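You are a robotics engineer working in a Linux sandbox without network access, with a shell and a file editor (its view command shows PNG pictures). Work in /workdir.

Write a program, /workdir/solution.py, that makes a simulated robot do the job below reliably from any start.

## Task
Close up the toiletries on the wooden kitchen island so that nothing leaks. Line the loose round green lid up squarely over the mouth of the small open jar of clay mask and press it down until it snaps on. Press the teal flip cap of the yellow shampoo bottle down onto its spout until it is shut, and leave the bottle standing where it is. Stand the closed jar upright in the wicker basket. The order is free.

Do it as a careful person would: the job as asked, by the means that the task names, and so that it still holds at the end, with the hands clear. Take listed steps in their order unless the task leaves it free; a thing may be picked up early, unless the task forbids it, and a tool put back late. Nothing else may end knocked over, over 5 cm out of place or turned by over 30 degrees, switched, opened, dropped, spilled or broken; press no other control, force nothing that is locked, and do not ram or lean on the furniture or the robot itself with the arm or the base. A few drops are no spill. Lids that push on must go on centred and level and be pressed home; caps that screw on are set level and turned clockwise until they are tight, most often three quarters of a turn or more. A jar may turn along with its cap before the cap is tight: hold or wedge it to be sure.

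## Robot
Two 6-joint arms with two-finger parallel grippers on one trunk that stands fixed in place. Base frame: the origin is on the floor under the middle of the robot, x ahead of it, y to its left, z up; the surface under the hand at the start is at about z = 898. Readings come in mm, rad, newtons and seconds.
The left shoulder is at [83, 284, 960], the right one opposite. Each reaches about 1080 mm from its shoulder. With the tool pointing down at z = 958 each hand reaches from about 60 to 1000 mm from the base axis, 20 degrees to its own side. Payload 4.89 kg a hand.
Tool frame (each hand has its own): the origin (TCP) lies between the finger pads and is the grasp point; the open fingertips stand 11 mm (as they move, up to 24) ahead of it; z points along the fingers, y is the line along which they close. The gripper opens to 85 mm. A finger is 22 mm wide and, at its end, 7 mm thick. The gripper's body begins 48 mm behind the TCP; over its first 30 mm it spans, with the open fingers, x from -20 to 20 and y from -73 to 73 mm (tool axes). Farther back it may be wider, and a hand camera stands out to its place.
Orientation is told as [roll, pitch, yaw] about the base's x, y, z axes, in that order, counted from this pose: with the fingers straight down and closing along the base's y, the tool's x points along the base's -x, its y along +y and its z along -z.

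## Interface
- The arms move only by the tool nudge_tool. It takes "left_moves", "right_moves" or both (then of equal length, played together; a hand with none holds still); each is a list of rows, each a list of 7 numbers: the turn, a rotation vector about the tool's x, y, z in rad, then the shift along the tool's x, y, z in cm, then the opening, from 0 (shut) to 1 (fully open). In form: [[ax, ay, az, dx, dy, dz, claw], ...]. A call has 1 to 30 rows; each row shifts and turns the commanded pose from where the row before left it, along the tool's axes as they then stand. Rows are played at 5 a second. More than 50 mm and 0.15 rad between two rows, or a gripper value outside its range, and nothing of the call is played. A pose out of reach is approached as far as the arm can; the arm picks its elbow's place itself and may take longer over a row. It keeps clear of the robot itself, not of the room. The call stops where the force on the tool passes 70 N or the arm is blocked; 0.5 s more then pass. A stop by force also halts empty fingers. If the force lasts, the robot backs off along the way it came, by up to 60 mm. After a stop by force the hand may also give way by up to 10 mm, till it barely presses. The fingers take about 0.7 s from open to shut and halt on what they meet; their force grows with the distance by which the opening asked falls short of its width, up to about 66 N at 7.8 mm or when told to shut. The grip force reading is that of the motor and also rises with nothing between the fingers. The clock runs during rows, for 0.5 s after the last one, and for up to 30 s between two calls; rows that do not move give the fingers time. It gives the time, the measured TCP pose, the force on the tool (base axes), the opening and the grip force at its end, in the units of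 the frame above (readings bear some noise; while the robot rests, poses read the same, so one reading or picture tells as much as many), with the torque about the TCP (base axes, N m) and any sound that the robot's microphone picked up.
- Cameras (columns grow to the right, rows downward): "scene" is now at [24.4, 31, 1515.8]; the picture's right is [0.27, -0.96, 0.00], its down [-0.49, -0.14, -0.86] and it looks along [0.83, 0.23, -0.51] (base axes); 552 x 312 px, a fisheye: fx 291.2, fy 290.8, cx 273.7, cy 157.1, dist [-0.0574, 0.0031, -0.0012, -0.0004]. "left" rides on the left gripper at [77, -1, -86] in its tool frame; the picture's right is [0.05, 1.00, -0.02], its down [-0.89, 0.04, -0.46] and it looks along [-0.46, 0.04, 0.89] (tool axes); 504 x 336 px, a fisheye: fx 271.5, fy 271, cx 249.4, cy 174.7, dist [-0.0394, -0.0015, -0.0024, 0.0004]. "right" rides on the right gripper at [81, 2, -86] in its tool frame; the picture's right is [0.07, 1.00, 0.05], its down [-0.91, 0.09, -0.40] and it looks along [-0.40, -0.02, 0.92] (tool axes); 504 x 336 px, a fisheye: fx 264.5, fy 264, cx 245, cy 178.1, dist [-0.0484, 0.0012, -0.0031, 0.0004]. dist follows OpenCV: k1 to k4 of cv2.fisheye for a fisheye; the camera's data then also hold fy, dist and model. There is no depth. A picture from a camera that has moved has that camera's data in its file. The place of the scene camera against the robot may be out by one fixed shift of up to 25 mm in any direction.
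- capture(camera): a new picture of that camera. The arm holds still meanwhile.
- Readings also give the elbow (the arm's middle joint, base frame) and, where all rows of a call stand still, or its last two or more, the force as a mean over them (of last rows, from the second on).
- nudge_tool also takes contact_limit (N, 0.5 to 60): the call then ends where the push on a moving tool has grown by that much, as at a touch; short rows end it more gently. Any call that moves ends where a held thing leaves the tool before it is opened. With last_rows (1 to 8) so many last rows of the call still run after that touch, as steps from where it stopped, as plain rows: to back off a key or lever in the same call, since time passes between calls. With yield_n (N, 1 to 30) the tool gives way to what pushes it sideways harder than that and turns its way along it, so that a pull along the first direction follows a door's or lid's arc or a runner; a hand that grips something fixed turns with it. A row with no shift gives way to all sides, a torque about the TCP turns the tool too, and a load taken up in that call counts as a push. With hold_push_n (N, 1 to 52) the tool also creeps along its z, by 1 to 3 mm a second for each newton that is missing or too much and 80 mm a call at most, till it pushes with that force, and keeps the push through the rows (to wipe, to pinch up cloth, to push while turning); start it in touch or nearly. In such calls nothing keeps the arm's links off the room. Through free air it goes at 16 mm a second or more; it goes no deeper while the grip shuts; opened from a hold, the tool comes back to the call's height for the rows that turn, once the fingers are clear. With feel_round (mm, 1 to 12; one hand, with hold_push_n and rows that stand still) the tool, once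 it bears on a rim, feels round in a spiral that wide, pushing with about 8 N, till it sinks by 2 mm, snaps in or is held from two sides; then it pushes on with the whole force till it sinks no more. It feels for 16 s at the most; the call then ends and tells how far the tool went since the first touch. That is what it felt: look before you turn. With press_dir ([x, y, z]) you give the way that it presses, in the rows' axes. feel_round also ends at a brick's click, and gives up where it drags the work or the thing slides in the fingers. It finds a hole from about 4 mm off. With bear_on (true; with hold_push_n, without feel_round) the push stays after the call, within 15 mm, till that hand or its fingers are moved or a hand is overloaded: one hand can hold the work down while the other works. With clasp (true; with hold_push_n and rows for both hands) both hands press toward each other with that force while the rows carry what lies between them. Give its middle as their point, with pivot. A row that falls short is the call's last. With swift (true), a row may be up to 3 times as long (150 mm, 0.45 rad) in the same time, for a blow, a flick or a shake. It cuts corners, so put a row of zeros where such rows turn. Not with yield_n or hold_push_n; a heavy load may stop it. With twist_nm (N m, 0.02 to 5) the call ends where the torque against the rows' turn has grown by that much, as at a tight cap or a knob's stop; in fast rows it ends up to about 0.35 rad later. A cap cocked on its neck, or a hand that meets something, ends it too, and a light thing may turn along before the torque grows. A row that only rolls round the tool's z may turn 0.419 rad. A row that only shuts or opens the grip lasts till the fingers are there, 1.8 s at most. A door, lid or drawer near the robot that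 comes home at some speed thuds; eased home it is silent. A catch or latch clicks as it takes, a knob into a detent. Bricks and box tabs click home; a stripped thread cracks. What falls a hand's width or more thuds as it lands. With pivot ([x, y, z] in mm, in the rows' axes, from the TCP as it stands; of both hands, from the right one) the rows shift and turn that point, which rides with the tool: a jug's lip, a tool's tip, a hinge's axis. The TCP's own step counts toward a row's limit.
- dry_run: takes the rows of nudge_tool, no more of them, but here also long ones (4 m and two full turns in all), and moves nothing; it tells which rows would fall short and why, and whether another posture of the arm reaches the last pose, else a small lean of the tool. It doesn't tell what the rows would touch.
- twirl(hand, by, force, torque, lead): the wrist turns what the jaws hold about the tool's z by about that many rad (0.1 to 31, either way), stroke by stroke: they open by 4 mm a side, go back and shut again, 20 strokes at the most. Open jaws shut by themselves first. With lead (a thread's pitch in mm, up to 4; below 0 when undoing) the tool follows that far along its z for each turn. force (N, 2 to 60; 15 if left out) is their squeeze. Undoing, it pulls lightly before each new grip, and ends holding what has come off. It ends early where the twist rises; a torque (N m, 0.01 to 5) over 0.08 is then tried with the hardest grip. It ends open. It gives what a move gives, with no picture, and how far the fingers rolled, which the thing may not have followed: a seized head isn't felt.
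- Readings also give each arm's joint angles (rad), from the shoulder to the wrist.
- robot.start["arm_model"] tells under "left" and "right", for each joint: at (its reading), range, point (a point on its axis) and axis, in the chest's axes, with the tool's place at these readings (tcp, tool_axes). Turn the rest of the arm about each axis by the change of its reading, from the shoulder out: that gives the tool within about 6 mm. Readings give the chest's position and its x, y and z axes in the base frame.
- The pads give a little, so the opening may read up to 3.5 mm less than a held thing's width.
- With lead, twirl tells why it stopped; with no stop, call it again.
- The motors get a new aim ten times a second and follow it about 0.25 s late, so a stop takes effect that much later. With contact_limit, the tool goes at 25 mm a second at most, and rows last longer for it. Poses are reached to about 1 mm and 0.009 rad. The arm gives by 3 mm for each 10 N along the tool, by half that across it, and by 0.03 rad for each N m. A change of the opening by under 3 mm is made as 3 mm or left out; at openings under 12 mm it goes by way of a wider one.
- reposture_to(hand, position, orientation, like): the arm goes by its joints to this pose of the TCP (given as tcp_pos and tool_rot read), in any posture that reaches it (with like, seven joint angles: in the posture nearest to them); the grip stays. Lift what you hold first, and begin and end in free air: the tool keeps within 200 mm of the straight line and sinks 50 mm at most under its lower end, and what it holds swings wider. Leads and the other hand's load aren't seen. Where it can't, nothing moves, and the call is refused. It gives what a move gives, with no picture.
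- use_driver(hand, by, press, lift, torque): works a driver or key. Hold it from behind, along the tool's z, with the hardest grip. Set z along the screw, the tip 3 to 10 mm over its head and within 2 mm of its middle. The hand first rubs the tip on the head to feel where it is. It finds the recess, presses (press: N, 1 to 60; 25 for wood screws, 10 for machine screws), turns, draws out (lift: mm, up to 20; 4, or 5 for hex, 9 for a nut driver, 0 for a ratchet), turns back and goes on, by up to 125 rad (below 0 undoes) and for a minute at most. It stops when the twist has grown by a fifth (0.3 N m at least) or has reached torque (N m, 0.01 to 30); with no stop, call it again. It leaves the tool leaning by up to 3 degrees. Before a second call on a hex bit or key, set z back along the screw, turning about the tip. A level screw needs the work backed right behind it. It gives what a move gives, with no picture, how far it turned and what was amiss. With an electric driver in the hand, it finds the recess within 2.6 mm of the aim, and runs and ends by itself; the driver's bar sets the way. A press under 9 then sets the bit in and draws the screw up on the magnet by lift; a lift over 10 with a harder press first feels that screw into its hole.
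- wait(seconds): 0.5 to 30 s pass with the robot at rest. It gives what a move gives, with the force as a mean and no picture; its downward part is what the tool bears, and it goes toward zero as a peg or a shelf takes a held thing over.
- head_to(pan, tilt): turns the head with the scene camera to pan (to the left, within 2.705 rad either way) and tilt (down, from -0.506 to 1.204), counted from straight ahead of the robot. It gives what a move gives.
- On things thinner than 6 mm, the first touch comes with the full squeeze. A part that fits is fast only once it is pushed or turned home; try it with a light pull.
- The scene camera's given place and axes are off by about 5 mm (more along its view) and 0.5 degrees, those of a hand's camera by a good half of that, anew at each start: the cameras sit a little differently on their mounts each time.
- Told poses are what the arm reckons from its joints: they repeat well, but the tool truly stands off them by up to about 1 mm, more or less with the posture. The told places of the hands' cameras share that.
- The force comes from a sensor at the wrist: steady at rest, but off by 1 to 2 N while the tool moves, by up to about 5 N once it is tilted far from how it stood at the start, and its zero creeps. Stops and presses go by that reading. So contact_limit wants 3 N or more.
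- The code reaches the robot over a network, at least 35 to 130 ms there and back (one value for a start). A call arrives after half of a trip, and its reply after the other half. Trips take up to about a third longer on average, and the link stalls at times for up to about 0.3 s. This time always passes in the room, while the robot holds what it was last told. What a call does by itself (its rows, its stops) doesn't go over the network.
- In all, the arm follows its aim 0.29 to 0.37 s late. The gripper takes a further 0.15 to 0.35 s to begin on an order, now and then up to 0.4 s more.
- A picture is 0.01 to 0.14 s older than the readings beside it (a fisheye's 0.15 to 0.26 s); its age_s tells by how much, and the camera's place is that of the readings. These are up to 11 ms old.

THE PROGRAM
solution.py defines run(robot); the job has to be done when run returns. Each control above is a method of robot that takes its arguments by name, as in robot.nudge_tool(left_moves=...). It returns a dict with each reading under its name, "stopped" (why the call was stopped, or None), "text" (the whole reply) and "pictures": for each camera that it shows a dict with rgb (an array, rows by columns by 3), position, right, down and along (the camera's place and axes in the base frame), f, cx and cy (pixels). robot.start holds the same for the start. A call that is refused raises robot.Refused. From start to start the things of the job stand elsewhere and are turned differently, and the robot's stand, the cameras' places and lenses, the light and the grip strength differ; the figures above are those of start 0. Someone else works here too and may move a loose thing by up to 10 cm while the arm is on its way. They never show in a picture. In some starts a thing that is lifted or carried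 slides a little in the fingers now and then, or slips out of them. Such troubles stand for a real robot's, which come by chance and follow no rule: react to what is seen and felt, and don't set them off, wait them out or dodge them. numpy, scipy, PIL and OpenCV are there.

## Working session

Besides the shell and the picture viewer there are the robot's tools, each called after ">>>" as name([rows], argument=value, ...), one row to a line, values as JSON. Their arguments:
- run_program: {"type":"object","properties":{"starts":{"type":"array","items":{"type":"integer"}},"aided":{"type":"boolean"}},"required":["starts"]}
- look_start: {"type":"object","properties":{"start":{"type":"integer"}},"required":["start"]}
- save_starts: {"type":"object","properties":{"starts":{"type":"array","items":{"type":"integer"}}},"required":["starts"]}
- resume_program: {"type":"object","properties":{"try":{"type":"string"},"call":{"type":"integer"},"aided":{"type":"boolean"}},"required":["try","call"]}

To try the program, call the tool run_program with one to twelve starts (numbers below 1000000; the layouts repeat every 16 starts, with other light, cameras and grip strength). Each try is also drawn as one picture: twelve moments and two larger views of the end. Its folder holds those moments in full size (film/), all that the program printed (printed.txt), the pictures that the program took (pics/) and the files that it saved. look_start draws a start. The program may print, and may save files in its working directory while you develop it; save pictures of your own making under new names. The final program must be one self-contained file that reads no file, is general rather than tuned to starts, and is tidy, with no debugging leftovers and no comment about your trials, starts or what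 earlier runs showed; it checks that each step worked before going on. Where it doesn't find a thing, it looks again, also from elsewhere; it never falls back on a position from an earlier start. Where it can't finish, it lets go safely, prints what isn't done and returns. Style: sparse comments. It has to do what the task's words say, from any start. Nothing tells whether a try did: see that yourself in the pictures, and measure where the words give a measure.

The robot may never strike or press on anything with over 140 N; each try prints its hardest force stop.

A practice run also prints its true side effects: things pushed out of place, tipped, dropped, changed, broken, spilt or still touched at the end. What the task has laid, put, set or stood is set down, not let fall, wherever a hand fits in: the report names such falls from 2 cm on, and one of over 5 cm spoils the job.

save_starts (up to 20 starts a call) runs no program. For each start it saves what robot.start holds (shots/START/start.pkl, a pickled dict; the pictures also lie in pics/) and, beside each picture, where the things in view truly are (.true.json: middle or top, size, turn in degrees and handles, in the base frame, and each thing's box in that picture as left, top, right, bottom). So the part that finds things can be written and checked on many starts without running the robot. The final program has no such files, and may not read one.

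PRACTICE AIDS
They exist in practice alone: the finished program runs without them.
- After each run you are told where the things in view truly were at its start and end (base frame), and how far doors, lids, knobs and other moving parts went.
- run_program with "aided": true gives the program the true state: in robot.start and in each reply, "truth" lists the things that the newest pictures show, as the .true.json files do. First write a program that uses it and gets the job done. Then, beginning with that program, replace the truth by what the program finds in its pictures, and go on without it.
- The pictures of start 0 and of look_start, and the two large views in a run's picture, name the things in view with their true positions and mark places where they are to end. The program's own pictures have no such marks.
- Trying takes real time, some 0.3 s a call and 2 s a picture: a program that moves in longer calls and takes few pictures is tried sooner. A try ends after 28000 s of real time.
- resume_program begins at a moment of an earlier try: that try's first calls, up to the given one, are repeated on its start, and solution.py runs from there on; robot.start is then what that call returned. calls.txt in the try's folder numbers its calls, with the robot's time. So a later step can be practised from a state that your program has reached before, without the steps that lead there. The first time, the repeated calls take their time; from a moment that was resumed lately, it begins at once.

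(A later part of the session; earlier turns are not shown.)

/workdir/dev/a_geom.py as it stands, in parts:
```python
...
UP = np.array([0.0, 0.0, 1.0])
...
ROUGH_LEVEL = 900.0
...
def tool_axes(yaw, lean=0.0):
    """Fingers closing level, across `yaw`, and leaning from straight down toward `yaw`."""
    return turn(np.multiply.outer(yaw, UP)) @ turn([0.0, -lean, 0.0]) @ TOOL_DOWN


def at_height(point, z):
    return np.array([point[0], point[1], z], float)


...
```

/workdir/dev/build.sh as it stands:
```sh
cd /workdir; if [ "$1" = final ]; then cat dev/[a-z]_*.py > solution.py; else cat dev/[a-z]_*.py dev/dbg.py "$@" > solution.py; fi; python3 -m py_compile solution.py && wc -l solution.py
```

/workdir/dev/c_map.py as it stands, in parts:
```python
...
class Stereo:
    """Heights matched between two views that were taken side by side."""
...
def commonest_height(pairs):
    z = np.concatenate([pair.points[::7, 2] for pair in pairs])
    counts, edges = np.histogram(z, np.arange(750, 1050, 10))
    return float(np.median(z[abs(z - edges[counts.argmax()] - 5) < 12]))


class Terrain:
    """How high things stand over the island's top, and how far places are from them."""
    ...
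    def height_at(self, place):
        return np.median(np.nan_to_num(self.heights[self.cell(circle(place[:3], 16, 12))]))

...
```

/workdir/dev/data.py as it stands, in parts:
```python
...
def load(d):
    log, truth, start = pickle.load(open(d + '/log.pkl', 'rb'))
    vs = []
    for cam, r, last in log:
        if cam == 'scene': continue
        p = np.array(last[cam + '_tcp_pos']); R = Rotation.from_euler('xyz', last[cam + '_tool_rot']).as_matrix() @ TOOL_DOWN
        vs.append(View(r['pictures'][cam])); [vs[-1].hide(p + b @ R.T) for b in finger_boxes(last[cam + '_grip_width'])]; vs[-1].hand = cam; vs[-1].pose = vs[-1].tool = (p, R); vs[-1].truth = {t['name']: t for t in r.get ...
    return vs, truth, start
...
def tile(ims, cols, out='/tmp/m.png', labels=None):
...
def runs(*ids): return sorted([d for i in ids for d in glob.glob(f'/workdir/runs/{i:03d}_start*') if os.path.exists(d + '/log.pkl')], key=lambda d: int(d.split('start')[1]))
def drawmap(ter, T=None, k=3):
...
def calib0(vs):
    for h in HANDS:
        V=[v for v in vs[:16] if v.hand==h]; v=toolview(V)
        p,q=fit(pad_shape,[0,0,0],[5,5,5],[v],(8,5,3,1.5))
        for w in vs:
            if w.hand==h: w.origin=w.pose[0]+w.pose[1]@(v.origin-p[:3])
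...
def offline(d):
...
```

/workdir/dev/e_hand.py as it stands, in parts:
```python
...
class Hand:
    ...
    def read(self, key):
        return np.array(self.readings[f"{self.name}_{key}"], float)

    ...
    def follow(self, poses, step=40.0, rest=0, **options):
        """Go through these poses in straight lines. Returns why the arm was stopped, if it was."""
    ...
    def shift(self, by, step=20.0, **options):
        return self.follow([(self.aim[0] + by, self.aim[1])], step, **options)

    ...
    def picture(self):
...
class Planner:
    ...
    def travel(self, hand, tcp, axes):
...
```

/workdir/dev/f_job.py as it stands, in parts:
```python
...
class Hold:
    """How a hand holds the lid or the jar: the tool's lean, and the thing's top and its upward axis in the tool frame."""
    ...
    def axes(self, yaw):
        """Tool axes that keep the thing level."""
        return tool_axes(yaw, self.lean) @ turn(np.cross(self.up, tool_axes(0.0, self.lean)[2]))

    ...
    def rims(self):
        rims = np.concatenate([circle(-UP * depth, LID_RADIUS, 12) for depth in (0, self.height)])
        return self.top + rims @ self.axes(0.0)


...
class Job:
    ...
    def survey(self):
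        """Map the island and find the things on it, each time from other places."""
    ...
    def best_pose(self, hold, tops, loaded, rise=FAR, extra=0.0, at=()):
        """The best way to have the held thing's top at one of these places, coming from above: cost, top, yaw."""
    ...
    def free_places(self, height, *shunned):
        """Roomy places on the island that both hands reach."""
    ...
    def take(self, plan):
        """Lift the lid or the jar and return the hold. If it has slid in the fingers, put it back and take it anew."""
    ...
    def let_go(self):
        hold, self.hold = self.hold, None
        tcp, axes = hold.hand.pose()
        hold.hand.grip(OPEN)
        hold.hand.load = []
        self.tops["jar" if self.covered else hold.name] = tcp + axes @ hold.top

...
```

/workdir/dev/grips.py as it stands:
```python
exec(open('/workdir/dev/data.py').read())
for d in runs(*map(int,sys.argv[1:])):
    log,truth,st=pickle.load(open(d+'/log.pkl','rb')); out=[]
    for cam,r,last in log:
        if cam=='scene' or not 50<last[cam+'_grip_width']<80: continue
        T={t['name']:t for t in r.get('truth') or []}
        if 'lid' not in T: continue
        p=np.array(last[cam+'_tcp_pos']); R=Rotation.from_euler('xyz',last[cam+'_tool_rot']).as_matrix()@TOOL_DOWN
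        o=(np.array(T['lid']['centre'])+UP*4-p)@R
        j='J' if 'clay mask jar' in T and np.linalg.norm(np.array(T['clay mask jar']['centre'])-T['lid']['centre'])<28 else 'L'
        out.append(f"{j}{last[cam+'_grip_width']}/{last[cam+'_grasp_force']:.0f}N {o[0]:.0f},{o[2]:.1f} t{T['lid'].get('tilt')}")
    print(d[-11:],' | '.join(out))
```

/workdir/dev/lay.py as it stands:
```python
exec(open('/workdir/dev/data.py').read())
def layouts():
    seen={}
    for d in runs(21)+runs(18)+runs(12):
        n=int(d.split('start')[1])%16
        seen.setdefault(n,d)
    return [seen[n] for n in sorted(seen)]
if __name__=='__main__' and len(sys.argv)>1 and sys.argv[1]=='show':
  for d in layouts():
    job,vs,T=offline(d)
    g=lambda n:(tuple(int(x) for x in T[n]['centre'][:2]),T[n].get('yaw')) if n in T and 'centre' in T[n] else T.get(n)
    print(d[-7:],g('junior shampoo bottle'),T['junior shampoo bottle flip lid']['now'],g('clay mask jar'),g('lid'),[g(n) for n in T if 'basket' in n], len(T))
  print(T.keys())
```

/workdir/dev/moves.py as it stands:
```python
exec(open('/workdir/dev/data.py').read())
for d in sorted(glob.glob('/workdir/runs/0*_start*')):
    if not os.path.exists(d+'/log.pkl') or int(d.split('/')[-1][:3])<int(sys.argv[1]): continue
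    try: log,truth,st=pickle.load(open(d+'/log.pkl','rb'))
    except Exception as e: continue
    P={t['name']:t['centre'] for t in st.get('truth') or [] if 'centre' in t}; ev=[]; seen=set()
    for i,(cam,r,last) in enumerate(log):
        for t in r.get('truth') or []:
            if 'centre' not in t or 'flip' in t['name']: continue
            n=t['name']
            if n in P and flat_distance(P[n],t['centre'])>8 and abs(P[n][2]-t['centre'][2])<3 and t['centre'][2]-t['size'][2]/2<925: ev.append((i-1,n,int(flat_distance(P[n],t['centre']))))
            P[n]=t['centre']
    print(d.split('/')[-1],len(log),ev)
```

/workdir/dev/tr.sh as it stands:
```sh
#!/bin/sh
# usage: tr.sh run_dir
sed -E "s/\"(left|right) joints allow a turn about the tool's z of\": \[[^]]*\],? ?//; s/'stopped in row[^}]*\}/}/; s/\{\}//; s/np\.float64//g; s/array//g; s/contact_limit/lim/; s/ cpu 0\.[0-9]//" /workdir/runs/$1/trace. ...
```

```bash
cd /workdir && python3 dev/grips.py 24 | cut -c1-220; python3 dev/seat.py 24; for r in 024_start67 024_start71 021_start35 021_start32 018_start35; do echo == $r; sh dev/tr.sh $r | grep -B7 -A12 "held thing left" | grep -v -E "look None|sight|!!"| sed -E 's/ bot\[.*//; s/ flap\[.*//' | cut -c1-170 | awk '/held thing/{h=1} {print} h&&/ pic /{exit}'; done
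```

```text
024_start64 L71.7/43N -0,8.7 t0 | L71.7/42N 0,8.6 t1 | L71.7/43N -0,8.2 t1 | J71.1/43N -3,-4.9 t0 | J71.1/43N -2,-3.9 t1 | J71.1/42N -2,-3.9 t1
024_start65 L71.5/62N 1,8.1 t0 | L71.5/62N 1,8.6 t0 | L71.5/62N 1,8.6 t0 | J70.4/61N -1,-2.4 t0 | J70.4/61N -1,-2.7 t0 | J70.4/62N -1,-2.5 t0
024_start66 L71.3/87N 0,8.9 t0 | L71.3/87N 1,8.0 t1 | L71.3/87N 1,8.7 t1 | J71.3/87N -0,-0.2 t0 | J71.3/86N -1,-0.4 t0 | J71.3/86N -1,-0.5 t0
024_start67 L71.0/28N -1,8.9 t0 | L71.8/29N -1,7.8 t0 | L71.8/29N -1,8.5 t1 | L71.8/29N -0,8.1 t0 | J71.4/28N 4,-1.5 t0 | J71.4/29N 4,-1.2 t1 | J71.4/28N 3,-1.2 t1
024_start68 L71.2/72N 0,8.3 t1 | L71.2/72N 1,8.8 t1 | L71.2/72N 1,8.2 t1 | J70.8/72N 1,-4.6 t0 | J70.8/72N 1,-4.0 t1 | J70.8/72N 1,-4.1 t1
024_start69 L71.1/36N -2,8.6 t0 | L71.1/36N -2,8.8 t1 | L71.1/37N -2,8.3 t1 | J71.1/36N -2,-2.8 t0 | J71.1/37N -1,-2.5 t1 | J71.1/37N -2,-1.8 t1
024_start70 L70.8/52N -1,9.0 t0 | L70.8/52N -1,9.0 t0 | L70.8/52N -0,8.6 t0 | J71.6/55N 1,-0.2 t0 | J71.6/55N 1,-0.7 t0 | J71.6/55N 0,-0.4 t0
024_start71 L71.2/69N -1,8.6 t0 | L72.1/68N -1,8.9 t0 | L72.1/70N -1,8.1 t1 | L72.1/69N -1,8.4 t0 | J71.6/68N 2,-1.6 t0 | J71.6/68N 2,-1.3 t0 | J71.6/68N 2,-0.6 t1
024_start72 L71.3/81N -0,9.1 t0 | L71.3/81N 0,8.5 t0 | L71.3/81N 0,8.8 t0 | J70.4/80N -0,-1.9 t0 | J70.4/80N 0,-1.8 t1 | J70.4/80N -0,-2.3 t1
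024_start73 L71.6/91N -1,8.0 t0 | L71.6/91N -1,8.8 t1 | L71.6/91N -1,7.7 t1 | J70.5/91N 4,-4.2 t0 | J70.5/91N 3,-4.5 t0 | J70.5/91N 4,-5.2 t0
024_start74 L71.8/20N 0,7.2 t0 | L71.8/20N 0,7.1 t1 | L71.8/21N 1,7.1 t1 | J70.7/20N 3,-3.6 t0 | J70.7/20N 3,-4.1 t2 | J70.7/20N 3,-3.8 t1
024_start75 L72.0/91N 0,9.0 t0 | L72.0/91N -0,9.1 t0 | L72.0/91N 0,9.2 t0 | J71.5/92N -0,-2.7 t0 | J71.5/92N -0,-1.9 t1 | J71.5/92N 0,-1.9 t1
024_start64 jarerr [-0.1 -0.9 0. ] liderr [-0.5 0.1 -2.3] aside 24 | [ 0.1 0.2 -5.3] [ 0.1 0.2 -6.6]SNAP | t0 
024_start65 jarerr [ 0. -0.9 -0.1] liderr [-0.4 -1.1 -2.8] aside 12 | [ 0.8 0.4 -2. ] F[-0.3 1.9 -6.8] [-0.2 1.9 -6.7] | t0 snap later
024_start66 jarerr [-0.2 0.9 0.1] liderr [-0.5 1.4 -1.9] aside 48 | [-0.2 0.1 -4.8] [-0.2 0.1 -4.8] | t0 snap later
024_start67 jarerr [-0.3 -0.1 1.2] liderr [-0.2 0.2 -1.1] aside 36 | [ 0.2 -0.3 -5.5] [-0.1 -0.4 -5.5] | t0 snap later
024_start68 jarerr [-0.8 -1. -0.1] liderr [ 0. -1.1 -2.7] aside 36 | [ 0.4 -0.1 -1.8] F[ 1.7 -3.2 -6.4] [ 1.7 -3.8 -7.4]SNAP | t0 
024_start69 jarerr [-1.3 0.6 1.4] liderr [-1. 0.2 -1.4] aside 47 | [-0.1 -0.2 -5.9] [ 0.1 -0.4 -5.9] | t0 snap later
024_start70 jarerr [-1.1 0.9 1.6] liderr [-0.3 0.5 -1.6] aside 49 | [ 0.3 -0.3 -3.1] F[ 0. -0.5 -8.1]SNAP | t0 
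024_start71 jarerr [-1.6 -0.3 2.7] liderr [-1. -0.1 -0.4] aside 1 | [ 0.5 0. -6.9] [ 0.5 0. -8. ]SNAP | t0 
024_start72 jarerr [0.7 0. 0.7] liderr [ 1. 0.2 -1.4] aside 24 | [ 0.6 -0.2 -5.5] [ 0.5 -0.1 -6.9]SNAP | t0 
024_start73 jarerr [-1. -0.5 1.2] liderr [-0.9 -0.4 -2.4] aside 48 | [ 0.3 -0.1 -5.9] [ 0.4 -0.1 -7. ]SNAP | t0 
024_start74 jarerr [ 0.4 1.3 -2.2] liderr [ 0. -0.1 -3.8] aside 47 | [ 0.3 -0.2 -5. ] [ 0. -0.3 -6.3]SNAP | t0 
024_start75 jarerr [ 0.8 -0.1 0.4] liderr [-0.3 0. -1. ] aside 48 | [ 0. -0.1 -4.2] [-0.4 -0.3 -4.3] | t0 snap later
== 024_start67
128 t216 l 29 {'lim': 4} [570.5 -45.5 905.6] F [-0.4  0.1  0.7] w 85.0 0  stopped in row 27 (left hand): touch
129 t216 l 1  [570.5 -45.6 911.9] F [-0.2  0.5  0.1] w 85.0 0  
130 t219 l 1  [570.4 -45.6 912. ] F [-0.1  0.6  0.3] w 71.0 29  
131 t221 l 10  [ 570.3  -45.6 1022.1] F [0.4 0.2 0.1] w 71.0 29  
133 pic 34 lid[570.0, -45.0, 1009.0] t0 jar[815.0, 282.0, 919.0] t0
  >> look (([-0.2, -0.1,  8.6]), ([  0.6,  -0. , -57.3]), ([ 570.3,  -45.4, 1013.3]))
  >> take <<run_path>.Hold object at 0x7f52e76cbc50>
134 t224 l 25  [ 657.7   20.  1067. ] F [-0.4 -1.1 -0.1] w 20.7 0 {'heard': 'thud'} stopped in row 5 (left hand): the held thing left the tool
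135 t226 l 1  [ 658.2   20.4 1066.9] F [ 0.6  0.  -0.3] w 85.0 0  
136 t228 l 4  [ 658.    20.6 1116.5] F [ 0.4  0.1 -0.1] w 85.0 0  
  >> back_off None
137 t233 l 23  [ 329.9  519.8 1339.8] F [ 0.8 -0.2  0.7] w 85.0 0  
138 t238 l 17  [ 510.2   54.  1231.3] F [-0.4  2.1 -1.7] w 85.0 0  
140 pic 35 lid[608.0, -3.0, 899.0] t0 jar[815.0, 282.0, 919.0] t0
== 024_start71
125 t206 l 29 {'lim': 4} [531.8 -78.5 920.2] F [0.4 0.2 0.9] w 85.2 1  stopped in row 28 (left hand): touch
126 t207 l 1  [531.7 -78.4 926.3] F [-0.1  0.1 -0.1] w 85.2 0  
127 t209 l 1  [531.8 -78.4 926.6] F [-0.1  0.1  0.5] w 71.2 68  
128 t212 l 10  [ 530.8  -78.1 1036.7] F [ 0.1  0.1 -0.1] w 71.2 70  
130 pic 34 lid[531.0, -77.0, 1024.0] t0 jar[838.0, 125.0, 934.0] t0
  >> look (([-0.6,  0.1,  8.6]), ([  0.3,   0.1, -57.3]), ([ 530.5,  -77.7, 1028. ]))
  >> take <<run_path>.Hold object at 0x7f808f7abc50>
131 t216 l 25  [ 619.3  -17.1 1162.9] F [ 0.2  0.1 -0.3] w 13.9 2 {'heard': 'thud'} stopped in row 11 (left hand): the held thing left the tool
132 t218 l 1  [ 619.4  -17.4 1163. ] F [0.2 0.2 0.1] w 84.8 0  
133 t219 l 4  [ 619.6  -17.3 1213.4] F [-0.4 -0.1 -0.1] w 84.8 0  
  >> back_off None
134 t225 l 23  [ 330.5  520.  1341.4] F [ 0.4 -0.2  0.4] w 84.8 0  
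135 t230 l 21  [ 517.   -33.8 1233.9] F [ 0.9 -0.6  0.4] w 84.8 0  
137 pic 35 lid[582.0, -32.0, 914.0] t0 jar[838.0, 125.0, 934.0] t0
== 021_start35
143 t247 l 29 {'lim': 4} [569.8 -44.7 905.7] F [0.7 0.  0.5] w 85.2 0  stopped in row 28 (left hand): touch
144 t248 l 1  [569.1 -44.7 911.7] F [ 0.2 -0.1 -0.4] w 85.2 0  
145 t251 l 1  [569.2 -44.7 912. ] F [ 0.3  0.1 -0.5] w 70.4 88  
146 t253 l 10  [ 569.5  -44.3 1022.1] F [ 0.5 -0.1 -0.6] w 70.4 88  
148 pic 37 lid[570.0, -46.0, 1009.0] t0 jar[815.0, 282.0, 919.0] t0
  >> look (([1. , 0.1, 9. ]), ([  0.9,   0. , -57.3]), ([ 569.9,  -45.2, 1012.8]))
  >> take None cpu 1.1
149 t257 l 22  [ 680.9   39.3 1057.8] F [-0.5 -0.5 -0.1] w 26.0 2 {'heard': 'thud'} stopped in row 7 (left hand): the held thing left the tool
150 t259 l 1  [ 681.    39.5 1057.8] F [-0.1 -0.6  0.1] w 85.2 0  
151 t260 l 4  [ 680.7   39.5 1107.5] F [ 0.4  0.  -0.4] w 84.8 0  
  >> back_off None
152 t266 l 23  [ 330.5  519.3 1339.8] F [ 0.2 -0.1 -0.2] w 84.8 0  
153 t273 l 30  [ 523.1  226.1 1270.2] F [-1.4  0.1  0.3] w 84.8 0  
154 t277 l 13  [ 465.9    9.2 1233.9] F [-0.3 -0.9  1.5] w 85.2 0  
156 pic 38 lid[607.0, 5.0, 899.0] t0 jar[815.0, 282.0, 919.0] t0
== 021_start32
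237 pic 68 lid[540.0, 51.0, 903.0] t0 jar[736.0, 425.0, 922.0] t0
238 t407 l 29 {'lim': 4} [541.   51.4 908.3] F [ 0.1 -0.4  1.6] w 85.3 0  stopped in row 28 (left hand): touch
239 t408 l 1  [540.8  51.5 914.6] F [-0.1 -0.6  0.1] w 85.3 0  
240 t410 l 1  [540.9  51.4 915. ] F [ 0.  -0.8  0.3] w 71.6 82  
241 t412 l 10  [540.   51.5 975.3] F [-0.1 -0.2  0.4] w 54.3 2  stopped in row 6 (left hand): the held thing left the tool
242 t414 l 1  [540.   51.6 975.7] F [ 0.1 -0.3  0.7] w 85.3 0  
243 t416 l 7  [ 539.9   51.5 1069.5] F [ 0.  -0.6  0.3] w 85.3 0  
  >> back_off None
244 t422 l 20  [ 329.   519.  1339.4] F [ 0.2 -0.4  0.2] w 85.3 0  
245 t426 l 16  [ 569.8  139.7 1225.9] F [-0.6 -1.5  0.8] w 85.3 0  
247 pic 69 lid[539.0, 54.0, 903.0] t0 jar[736.0, 425.0, 922.0] t0
== 018_start35
264 t448 l 29 {'lim': 4} [568.7 -45.2 905.7] F [0.5 0.6 0.6] w 85.2  stopped in row 26 (left hand): touch
265 t449 l 1  [568.6 -45.1 912.6] F [ 0.8 -0.1 -0.2] w 85.2  
266 t451 l 1  [568.6 -45.1 912.9] F [ 1.  -0.1 -0.2] w 70.7  
267 t454 l 10  [ 568.5  -45.  1023.1] F [ 0.2  0.1 -0.2] w 70.4  
269 pic 74 lid[569.0, -46.0, 1005.0] t0 jar[815.0, 282.0, 919.0] t0
  >> look (([ 0.5,  0.2, 15.1]), ([  0.9,   0.1, -57.3]), ([ 568.6,  -45.6, 1007.8]))
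  >> take None
270 t457 l 21  [ 661.7   32.  1058.2] F [-0.1  0.4 -0.3] w 18.4 {'heard': 'thud'} stopped in row 6 (left hand): the held thing left the tool
271 t459 l 1  [ 661.7   31.7 1058.5] F [ 0.2  0.2 -0.1] w 85.2  
272 t461 l 4  [ 661.2   32.  1108.3] F [ 0.5 -0.3 -0.2] w 85.2  
  >> back_off None
273 t466 l 23  [ 330.4  518.6 1340.1] F [ 0.5 -0.3 -0.7] w 85.2  
274 t471 l 19  [ 581.1   44.1 1231.4] F [ 0.4 -0.5  0.8] w 85.2  
276 pic 75 lid[668.0, 20.0, 899.0] t0 jar[815.0, 282.0, 919.0] t0
```

```bash
cd /workdir && python3 dev/moves.py 22; cat > /tmp/a.py <<'E'
exec(open('/workdir/dev/data.py').read())
vs,T,st=load('runs/009_start0')
for i in range(14,len(vs)):
    v=vs[i]; print(i,v.hand,v.tool[0],[(n[:8],t['centre']) for n,t in v.truth.items() if n in('lid','clay mask jar')])
E
python3 /tmp/a.py; tail -32 runs/009_start0/calls.txt | cut -c1-160
```

```text
022_start0 177 []
022_start1 90 []
022_start12 102 []
022_start13 70 []
022_start15 91 []
022_start7 84 []
023_start0 122 []
023_start2 126 []
023_start4 96 [(46, 'wicker basket', 31)]
023_start9 96 []
024_start64 40 []
024_start65 46 []
024_start66 42 []
024_start67 65 []
024_start68 44 []
024_start69 46 []
024_start70 44 []
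024_start71 63 []
024_start72 44 []
024_start73 44 []
024_start74 40 []
024_start75 42 []
14 right [ 742.7  -81.8 1286.4] [('clay mas', [736.0, 425.0, 922.0])]
15 right [ 787.8 -126.7 1286.8] [('clay mas', [736.0, 425.0, 922.0])]
16 left [490.   27.2 998. ] [('clay mas', [736.0, 425.0, 922.0]), ('lid', [540.0, 51.0, 903.0])]
17 left [540.   51.8 946.9] [('clay mas', [736.0, 425.0, 922.0]), ('lid', [540.0, 51.0, 903.0])]
18 left [ 695.2  388.7 1038. ] [('clay mas', [736.0, 425.0, 922.0]), ('lid', [540.0, 51.0, 903.0])]
19 left [735.9 424.3 985.6] [('clay mas', [776.0, 372.0, 922.0]), ('lid', [540.0, 51.0, 903.0])]
20 left [ 840.5  386.2 1155.6] [('clay mas', [776.0, 372.0, 922.0])]
21 left [ 830.3  424.1 1170.5] [('clay mas', [776.0, 372.0, 922.0])]
43 58.9 s nudge_tool
44 60.0 s wait
45 60.1 s capture
46 61.3 s nudge_tool
47 62.4 s wait
48 62.5 s capture
49 65.0 s nudge_tool
50 66.1 s wait
51 66.2 s capture
52 67.4 s nudge_tool
53 68.5 s wait
54 68.6 s capture
55 74.3 s nudge_tool
56 79.6 s nudge_tool
57 80.7 s wait
58 80.8 s capture
59 82.3 s nudge_tool
60 83.4 s wait
61 83.5 s capture
62 88.3 s nudge_tool
63 89.4 s wait
64 89.5 s capture
65 91.1 s nudge_tool
66 92.2 s wait
67 92.3 s capture
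68 95.5 s nudge_tool
69 96.6 s wait
70 96.7 s capture
71 100.8 s nudge_tool
72 101.9 s wait
73 102.0 s capture
74 106.2 s nudge_tool
```

```bash
cd /workdir && cat > dev/x3.py <<'E'


def _run(robot):
    job = Job(robot); job.survey()
    best = []
    for hand in job.hands:
        for lean in (-0.6, 1.1):
            a = Hold(hand, 'lid', lean); b = Hold(hand, 'lid', lean - np.sign(lean) * 1.85)
            b.height = 70; b.top = a.top - a.up * 4.4 + b.up * 35
            places = job.free_places(70)
            c1, c2 = job.best_pose(a, job.tops['lid'], False), job.best_pose(b, places, True)
            print(hand.name, lean, c1, c2); best.append((c1[0] + c2[0], a, b, c2))
    _, a, b, (_, top, yaw) = min(best, key=lambda x: x[0]); hand = a.hand
    job.take(a); hand.load = b.rims(); ax = b.axes(yaw); tcp = top - ax @ b.top
    job.planner.travel(hand, tcp + UP * 80, ax); hand.picture()
    hand.follow([(tcp + UP * 20, ax)], 10); hand.follow([(tcp - UP * 15, ax)], 2, contact_limit=4); hand.picture()
    job.let_go(); hand.picture(); hand.shift(UP * 100); hand.picture()
    job.planner.travel(hand, at_height(top, job.level + 130), tool_axes(yaw)); hand.picture()
    job.survey()
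E
sh dev/build.sh dev/x3.py
```

```text
1527 solution.py
```

>>> run_program(starts=[0,3,8], aided=true)

```text
start 0: the program crashed; ended at 112 s after 68 calls; force stops 0; side effects: cream jar/cap is still touched; picture: runs/025_start0/film.png
truly, at the start (base frame, mm): clay mask jar middle [736.0, 425.0, 922.0], turned -27.0 degrees; junior shampoo bottle flip lid middle [875.0, 423.0, 1112.0], turned to 110.0 degrees (shut 0.0, open 150.0); lid middle [540.0, 51.0, 903.0], turned -35.0 degrees
truly, at the end (base frame, mm): clay mask jar middle [736.0, 425.0, 922.0], turned -27.0 degrees; junior shampoo bottle flip lid middle [875.0, 423.0, 1112.0], turned to 110.0 degrees (shut 0.0, open 150.0); lid middle [540.0, 51.0, 1013.0], turned -35.0 degrees; right island basket middle [556.0, 37.0, 694.0], slid to 0.0 (shut 0.0, open 240.0); wicker basket middle [870.0, 35.0, 965.0], turned -26.0 degrees; root beer can middle [716.0, -343.0, 959.0], turned 135.0 degrees; left island basket middle [743.0, 261.0, 694.0], slid to 0.0 (shut 0.0, open 240.0)
truly, parts that move: junior shampoo bottle flip lid turns from 0 (shut) to 150 (open) degrees: 110 at the start, 110 to 110 on the way, 110 at the end; right island basket slides from 0 (shut) to 240 (open) mm: 0 at the start, 0 to 0 on the way, 0 at the end; left island basket slides from 0 (shut) to 240 (open) mm: 0 at the start, 0 to 0 on the way, 0 at the end
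left -0.6 (np.float64(8.579893734930037), array([539.7,  53. , 905.4]), np.float64(3.926990816987241)) (np.float64(inf), array([392., -32., 971.]), np.float64(0.0))
left 1.1 (np.float64(inf), array([539.7,  53. , 905.4]), np.float64(0.0)) (np.float64(8.481217626109334), array([584., 160., 971.]), np.float64(4.1887902047863905))
right -0.6 (np.float64(4.113503517668711), array([539.7,  53. , 905.4]), np.float64(3.4033920413889427)) (np.float64(inf), array([392., -32., 971.]), np.float64(0.0))
right 1.1 (np.float64(inf), array([539.7,  53. , 905.4]), np.float64(0.0)) (np.float64(4.405905530144362), array([ 584., -128.,  971.]), np.float64(3.141592653589793))
Traceback (most recent call last):
  File "solution.py", line 1507, in run
    try: _run(robot)
         ~~~~^^^^^^^
  File "solution.py", line 1523, in _run
    job.planner.travel(hand, tcp + UP * 80, ax); hand.picture()
    ~~~~~~~~~~~~~~~~~~^^^^^^^^^^^^^^^^^^^^^^^^^
  File "solution.py", line 828, in travel
    raise Trouble("a place is out of reach")
<run_path>.Trouble: a place is out of reach

start 3: the program crashed; ended at 109 s after 68 calls; force stops 0; side effects: cream jar/cap is still touched; picture: runs/025_start3/film.png
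truly, at the start (base frame, mm): clay mask jar middle [815.0, 282.0, 919.0], turned 177.0 degrees; junior shampoo bottle flip lid middle [968.0, 288.0, 1104.0], turned to 129.7 degrees (shut 0.0, open 150.0); lid middle [570.0, -45.0, 899.0], turned -47.0 degrees
truly, at the end (base frame, mm): clay mask jar middle [815.0, 282.0, 919.0], turned 177.0 degrees; junior shampoo bottle flip lid middle [968.0, 288.0, 1104.0], turned to 129.7 degrees (shut 0.0, open 150.0); lid middle [569.0, -45.0, 1010.0], turned -47.0 degrees; peach soda can middle [695.0, -324.0, 956.0], turned -32.0 degrees; right island basket middle [590.0, -59.0, 691.0], slid to 0.0 (shut 0.0, open 240.0)
truly, parts that move: junior shampoo bottle flip lid turns from 0 (shut) to 150 (open) degrees: 129.7 at the start, 129.7 to 129.7 on the way, 129.7 at the end; right island basket slides from 0 (shut) to 240 (open) mm: 0 at the start, 0 to 0 on the way, 0 at the end; left island basket slides from 0 (shut) to 240 (open) mm: 0 at the start, 0 to 0 on the way, 0 at the end
left -0.6 (np.float64(8.709786649851234), array([571.7, -42.8, 902.6]), np.float64(3.926990816987241)) (np.float64(inf), array([424., -96., 968.]), np.float64(0.0))
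left 1.1 (np.float64(inf), array([571.7, -42.8, 902.6]), np.float64(0.0)) (np.float64(8.601456247670324), array([648.,  96., 968.]), np.float64(4.1887902047863905))
right -0.6 (np.float64(4.23095501438076), array([571.7, -42.8, 902.6]), np.float64(3.926990816987241)) (np.float64(inf), array([424., -96., 968.]), np.float64(0.0))
right 1.1 (np.float64(inf), array([571.7, -42.8, 902.6]), np.float64(0.0)) (np.float64(3.6019140169277923), array([712.,   0., 968.]), np.float64(4.1887902047863905))
Traceback (most recent call last):
  File "solution.py", line 1507, in run
    try: _run(robot)
         ~~~~^^^^^^^
  File "solution.py", line 1523, in _run
    job.planner.travel(hand, tcp + UP * 80, ax); hand.picture()
    ~~~~~~~~~~~~~~~~~~^^^^^^^^^^^^^^^^^^^^^^^^^
  File "solution.py", line 828, in travel
    raise Trouble("a place is out of reach")
<run_path>.Trouble: a place is out of reach

start 8: the program crashed; ended at 116 s after 69 calls; force stops 0; side effects: cream jar/cap is still touched; picture: runs/025_start8/film.png
truly, at the start (base frame, mm): clay mask jar middle [681.0, -222.0, 924.0], turned 177.0 degrees; junior shampoo bottle flip lid middle [875.0, -32.0, 1108.0], turned to 132.7 degrees (shut 0.0, open 150.0); cart basket top [866.0, -376.0, 905.0], turned -48.0 degrees; lid middle [535.0, -172.0, 904.0], turned -52.0 degrees
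truly, at the end (base frame, mm): clay mask jar middle [681.0, -222.0, 924.0], turned 177.0 degrees; junior shampoo bottle flip lid middle [875.0, -32.0, 1108.0], turned to 132.7 degrees (shut 0.0, open 150.0); lid middle [535.0, -171.0, 1014.0], turned -52.0 degrees; right island basket middle [547.0, -187.0, 696.0], slid to 0.0 (shut 0.0, open 240.0); junior shampoo bottle middle [845.0, -55.0, 997.0], turned -52.0 degrees; wicker basket middle [866.0, -376.0, 967.0], turned -48.0 degrees; left island basket middle [777.0, -7.0, 696.0], slid to 0.0 (shut 0.0, open 240.0)
truly, parts that move: junior shampoo bottle flip lid turns from 0 (shut) to 150 (open) degrees: 132.7 at the start, 132.7 to 132.7 on the way, 132.7 at the end; right island basket slides from 0 (shut) to 240 (open) mm: 0 at the start, 0 to 0 on the way, 0 at the end; left island basket slides from 0 (shut) to 240 (open) mm: 0 at the start, 0 to 0 on the way, 0 at the end
left -0.6 (np.float64(9.17302160367376), array([ 534.3, -170.9,  904.5]), np.float64(3.4033920413889427)) (np.float64(inf), array([ 392., -256.,  970.]), np.float64(0.0))
left 1.1 (np.float64(inf), array([ 534.3, -170.9,  904.5]), np.float64(0.0)) (np.float64(8.596041865495883), array([712.,  32., 970.]), np.float64(3.926990816987241))
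right -0.6 (np.float64(4.986989568819174), array([ 534.3, -170.9,  904.5]), np.float64(3.665191429188092)) (np.float64(inf), array([ 392., -256.,  970.]), np.float64(0.0))
right 1.1 (np.float64(inf), array([ 534.3, -170.9,  904.5]), np.float64(0.0)) (np.float64(4.084706443052246), array([712.,   0., 970.]), np.float64(3.926990816987241))
Traceback (most recent call last):
  File "solution.py", line 1507, in run
    try: _run(robot)
         ~~~~^^^^^^^
  File "solution.py", line 1523, in _run
    job.planner.travel(hand, tcp + UP * 80, ax); hand.picture()
    ~~~~~~~~~~~~~~~~~~^^^^^^^^^^^^^^^^^^^^^^^^^
  File "solution.py", line 828, in travel
    raise Trouble("a place is out of reach")
<run_path>.Trouble: a place is out of reach
```

```bash
cd /workdir && cat > /tmp/a.py <<'E'
exec(open('/workdir/dev/lay.py').read())
for d in layouts()[:9:4]:
    job,vs,T=offline(d); print(d)
    for name,h in (('lid',9),('edge',70)):
        out=[]
        for lean in (-1.2,-1.1,-1,-.9,-.8,-.7,-.6,.7,.8,.9,1.,1.1,1.2,1.3):
            c=[]
            for hand in job.hands:
                H=Hold(hand,'lid',lean)
                if h>9: H.height=70; H.top=np.array([0,0,12.])+H.up*35
                c.append(job.best_pose(H,job.free_places(h),True)[0])
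            out.append(f"{lean}:{min(c):.0f}")
        print('  ',name,*out)
print(job.robot.start['arm_model']['left'])
a=job.hands[0].arm; print(a.__dict__)
E
python3 /tmp/a.py
```

```text
/workdir/runs/021_start32
   lid -1.2:inf -1.1:7 -1:5 -0.9:4 -0.8:4 -0.7:3 -0.6:3 0.7:25 0.8:inf 0.9:inf 1.0:inf 1.1:inf 1.2:inf 1.3:inf
   edge -1.2:inf -1.1:6 -1:5 -0.9:4 -0.8:4 -0.7:3 -0.6:3 0.7:4 0.8:6 0.9:44 1.0:inf 1.1:inf 1.2:inf 1.3:inf
/workdir/runs/021_start52
   lid -1.2:inf -1.1:8 -1:5 -0.9:4 -0.8:4 -0.7:3 -0.6:3 0.7:26 0.8:inf 0.9:inf 1.0:inf 1.1:inf 1.2:inf 1.3:inf
   edge -1.2:inf -1.1:7 -1:5 -0.9:4 -0.8:4 -0.7:3 -0.6:3 0.7:4 0.8:5 0.9:45 1.0:inf 1.1:inf 1.2:inf 1.3:inf
/workdir/runs/021_start40
   lid -1.2:inf -1.1:7 -1:5 -0.9:4 -0.8:4 -0.7:3 -0.6:3 0.7:42 0.8:inf 0.9:inf 1.0:inf 1.1:inf 1.2:inf 1.3:inf
   edge -1.2:inf -1.1:5 -1:5 -0.9:4 -0.8:3 -0.7:3 -0.6:3 0.7:4 0.8:10 0.9:65 1.0:inf 1.1:inf 1.2:inf 1.3:inf
{'at': [0.52185, -0.0466, 0.0, 1.24564, 1.19956, 1.5708, 0.52185], 'range': [[-2.96706, 2.96706], [-1.65806, 1.95477], [0.0, 0.0], [0.03491, 2.86234], [-1.15192, 4.76475], [-2.96706, 2.96706], [-3.05433, 3.05433]], 'point': [[60.0, 420.0, 0.0], [-8.8, 300.4, 0.0], [-8.8, 300.4, 0.0], [39.4, 423.8, 424.5], [356.0, 241.7, 566.9], [292.7, 131.6, 566.9], [379.4, 81.8, 467.0]], 'axis': [[0.0, 0.0, -1.0], [0.4984, 0.8669, 0.0], [0.0, 0.0, 0.0], [0.4984, 0.8669, 0.0], [-0.4984, -0.8669, 0.0], [0.8669, -0.4984, 0.0005], [-0.0004, 0.0003, 1.0]], 'slides': [False, False, False, False, False, False, False], 'tcp': [379.5, 81.7, 324.9], 'tool_axes': [[-1.0, 0.0, -0.0004], [0.0, 1.0, -0.0003], [0.0004, -0.0003, -1.0]]}
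{'base': array([ 59.9, 420.2, 960.1]), 'tool': np.float64(242.0960799646897), 'upper': np.float64(424.957739861511), 'fore': np.float64(392.01240443601694), 'neck': np.float64(99.88767727591522), 'offset': np.float64(-133.97068860571014)}
```

```bash
cd /workdir && sed -i 's/for lean in (-0.6, 1.1)/for lean in (-1.05,)/' dev/x3.py && sh dev/build.sh dev/x3.py
```

```text
1527 solution.py
```

>>> run_program(starts=[0,3,8], aided=true)

```text
start 0: the program ran to its end; ended at 201 s after 134 calls; force stops 0; side effects: none; picture: runs/026_start0/film.png
truly, at the start (base frame, mm): clay mask jar middle [736.0, 425.0, 922.0], turned -27.0 degrees; junior shampoo bottle flip lid middle [875.0, 423.0, 1112.0], turned to 110.0 degrees (shut 0.0, open 150.0); lid middle [540.0, 51.0, 903.0], turned -35.0 degrees
truly, at the end (base frame, mm): clay mask jar middle [736.0, 425.0, 922.0], turned -27.0 degrees; junior shampoo bottle flip lid middle [875.0, 423.0, 1112.0], turned to 110.0 degrees (shut 0.0, open 150.0); cart basket top [870.0, 35.0, 904.0], turned -26.0 degrees; wicker basket middle [870.0, 35.0, 965.0], turned -26.0 degrees; root beer can middle [716.0, -343.0, 959.0], turned 135.0 degrees; pineapple can middle [851.0, -352.0, 953.0], turned -63.0 degrees
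truly, parts that move: junior shampoo bottle flip lid turns from 0 (shut) to 150 (open) degrees: 110 at the start, 110 to 110 on the way, 110 at the end; right island basket slides from 0 (shut) to 240 (open) mm: 0 at the start, 0 to 0 on the way, 0 at the end; left island basket slides from 0 (shut) to 240 (open) mm: 0 at the start, 0 to 0 on the way, 0 at the end
left -1.05 (np.float64(14.199379380923487), array([538.8,  53.4, 903.1]), np.float64(1.0471975511965976)) (np.float64(6.566961577069793), array([552., 192., 970.]), np.float64(4.71238898038469))
right -1.05 (np.float64(12.9586691218192), array([538.8,  53.4, 903.1]), np.float64(1.832595714594046)) (np.float64(16.791423302686034), array([488., -96., 970.]), np.float64(2.8797932657906435))

start 3: the program ran to its end; ended at 196 s after 134 calls; force stops 0; side effects: none; picture: runs/026_start3/film.png
truly, at the start (base frame, mm): clay mask jar middle [815.0, 282.0, 919.0], turned 177.0 degrees; junior shampoo bottle flip lid middle [968.0, 288.0, 1104.0], turned to 129.7 degrees (shut 0.0, open 150.0); lid middle [570.0, -45.0, 899.0], turned -47.0 degrees
truly, at the end (base frame, mm): clay mask jar middle [815.0, 282.0, 919.0], turned 177.0 degrees; junior shampoo bottle flip lid middle [968.0, 288.0, 1104.0], turned to 129.7 degrees (shut 0.0, open 150.0); cart basket top [1006.0, -247.0, 900.0], turned -138.0 degrees; wicker basket middle [1006.0, -247.0, 962.0], turned -138.0 degrees; peach soda can middle [695.0, -324.0, 956.0], turned -32.0 degrees
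truly, parts that move: junior shampoo bottle flip lid turns from 0 (shut) to 150 (open) degrees: 129.7 at the start, 129.7 to 129.7 on the way, 129.7 at the end; right island basket slides from 0 (shut) to 240 (open) mm: 0 at the start, 0 to 0 on the way, 0 at the end; left island basket slides from 0 (shut) to 240 (open) mm: 0 at the start, 0 to 0 on the way, 0 at the end
left -1.05 (np.float64(12.98084459908395), array([572. , -43. , 901.5]), np.float64(0.7853981633974483)) (np.float64(13.559285722222953), array([648.,  96., 967.]), np.float64(4.71238898038469))
right -1.05 (np.float64(12.276499398268435), array([572. , -43. , 901.5]), np.float64(1.5707963267948966)) (np.float64(15.553251546639242), array([ 584., -160.,  967.]), np.float64(3.926990816987241))

start 8: the program ran to its end; ended at 205 s after 135 calls; force stops 0; side effects: none; picture: runs/026_start8/film.png
truly, at the start (base frame, mm): clay mask jar middle [681.0, -222.0, 924.0], turned 177.0 degrees; junior shampoo bottle flip lid middle [875.0, -32.0, 1108.0], turned to 132.7 degrees (shut 0.0, open 150.0); cart basket top [866.0, -376.0, 905.0], turned -48.0 degrees; lid middle [535.0, -172.0, 904.0], turned -52.0 degrees
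truly, at the end (base frame, mm): clay mask jar middle [681.0, -222.0, 924.0], turned 177.0 degrees; junior shampoo bottle flip lid middle [875.0, -32.0, 1108.0], turned to 132.7 degrees (shut 0.0, open 150.0); cart basket top [866.0, -376.0, 905.0], turned -48.0 degrees; wicker basket middle [866.0, -376.0, 967.0], turned -48.0 degrees; junior shampoo bottle middle [845.0, -55.0, 997.0], turned -52.0 degrees; peach soda can middle [1032.0, -48.0, 961.0], turned 32.0 degrees
truly, parts that move: junior shampoo bottle flip lid turns from 0 (shut) to 150 (open) degrees: 132.7 at the start, 132.7 to 132.7 on the way, 132.7 at the end; right island basket slides from 0 (shut) to 240 (open) mm: 0 at the start, 0 to 0 on the way, 0 at the end; left island basket slides from 0 (shut) to 240 (open) mm: 0 at the start, 0 to 0 on the way, 0 at the end
left -1.05 (np.float64(59.991763089296896), array([ 534.5, -170.8,  904.9]), np.float64(0.5235987755982988)) (np.float64(28.964380058142858), array([712.,  32., 970.]), np.float64(4.4505895925855405))
right -1.05 (np.float64(11.104739517164065), array([ 534.5, -170.8,  904.9]), np.float64(1.3089969389957472)) (np.float64(26.062394257257964), array([712.,   0., 970.]), np.float64(0.2617993877991494))
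```

```bash
cd /workdir && cat > /tmp/a.py <<'E'
exec(open('/workdir/dev/data.py').read())
ims=[]
for d in runs(26):
    vs,T,st=load(d); print(T['lid'])
    print([(v.truth['lid']['centre'],v.truth['lid']['tilt']) for v in vs[18:24] if 'lid' in v.truth])
    ims+=[cv2.resize(vs[i].rgb,None,fx=.75,fy=.75) for i in (16,20,23,24)]
tile(ims,4)
E
python3 /tmp/a.py
```

```text
{'name': 'lid', 'centre': [554.0, 207.0, 903.0], 'size': [72.0, 72.0, 10.0], 'yaw': 160.0, 'tilt': 180, 'foot_top_z': [898.0, 907.0]}
[([540.0, 51.0, 1013.0], 0), ([552.0, 192.0, 1015.0], 106), ([551.0, 191.0, 934.0], 106), ([554.0, 207.0, 903.0], 180), ([554.0, 207.0, 903.0], 180), ([554.0, 207.0, 903.0], 180)]
{'name': 'lid', 'centre': [650.0, 118.0, 899.0], 'size': [72.0, 72.0, 10.0], 'yaw': 167.0, 'tilt': 180, 'foot_top_z': [895.0, 904.0]}
[([570.0, -45.0, 1009.0], 0), ([649.0, 97.0, 1014.0], 106), ([647.0, 97.0, 931.0], 106), ([650.0, 118.0, 899.0], 180), ([650.0, 118.0, 899.0], 180), ([650.0, 118.0, 899.0], 180)]
{'name': 'lid', 'centre': [689.0, -7.0, 904.0], 'size': [72.0, 72.0, 10.0], 'yaw': -27.0, 'tilt': 180, 'foot_top_z': [900.0, 909.0]}
[([534.0, -172.0, 1014.0], 0), ([713.0, -1.0, 1013.0], 106), ([714.0, 0.0, 935.0], 106), ([689.0, -7.0, 904.0], 180), ([689.0, -7.0, 904.0], 180), ([689.0, -7.0, 904.0], 180)]
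```

View /tmp/m.png

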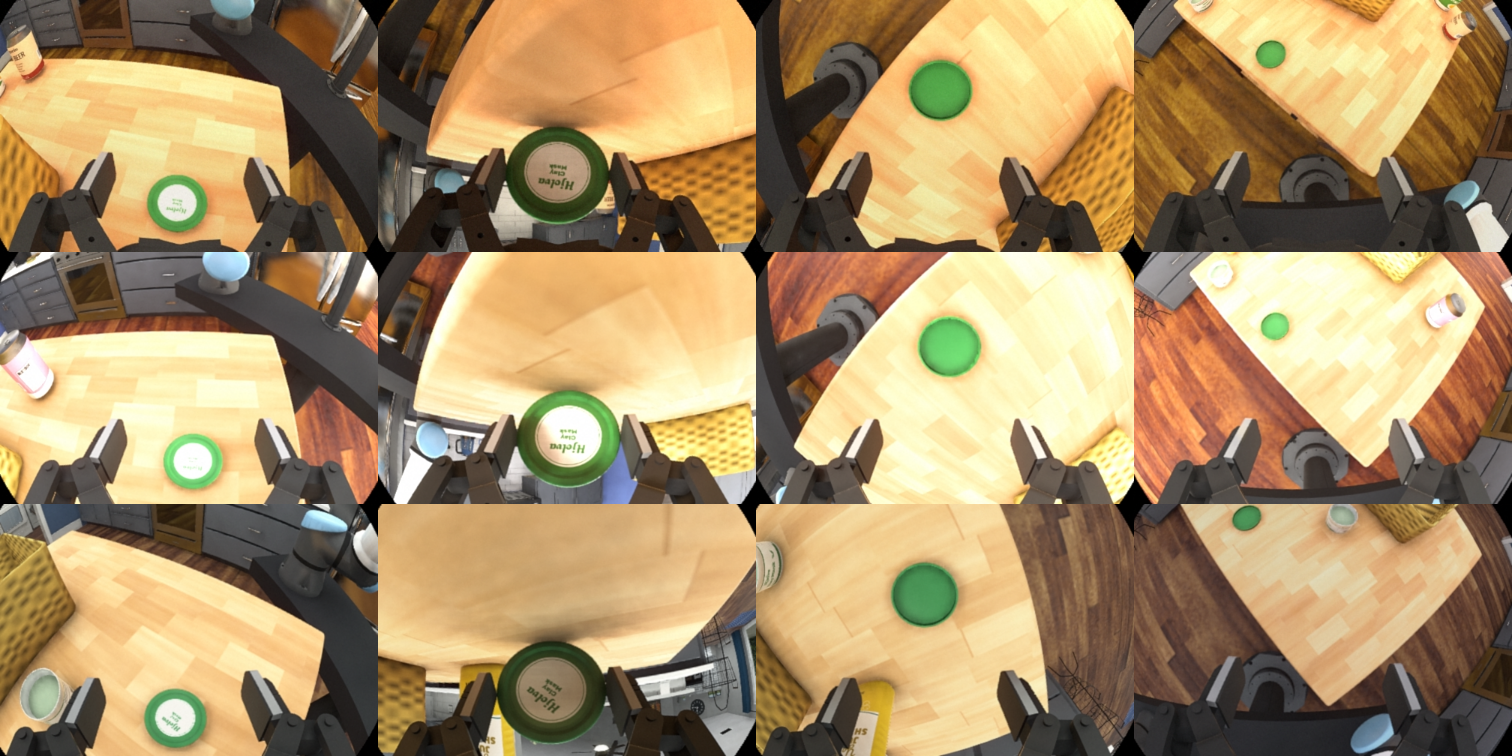

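```bash
cd /workdir && cat > /tmp/a.py <<'E'
exec(open('/workdir/dev/data.py').read())
ims=[];D=[]
for d in runs(23)+runs(26):
    vs,T,st=load(d); calib0(vs)
    for k in ((0,1,2) if '023' in d else (0,)):
        V=vs[len(vs)-16*(k+1):len(vs)-16*k]
        pairs=[Stereo(a,b,ROUGH_LEVEL) for a,b in zip(V[::2],V[1::2])]; lev=commonest_height(pairs); ter=Terrain(pairs,lev)
        print(d[-10:],k,round(ter.height_at(np.array(T['clay mask jar']['centre']))))
        if '023' in d: ims.append(drawmap(ter,{1:T['clay mask jar']},2))
        for p in pairs: p.points=p.colours=p.z=None
        D.append((d,k,pairs,ter,T))
pickle.dump(D,open('/tmp/tumb.pkl','wb'))
tile(ims,3)
E
python3 /tmp/a.py
```

```text
023_start0 0 50
023_start0 1 52
023_start0 2 51
023_start2 0 58
023_start2 1 62
023_start2 2 68
023_start4 0 74
023_start4 1 73
023_start4 2 77
023_start9 0 63
023_start9 1 64
023_start9 2 62
026_start0 0 48
026_start3 0 45
026_start8 0 47
```

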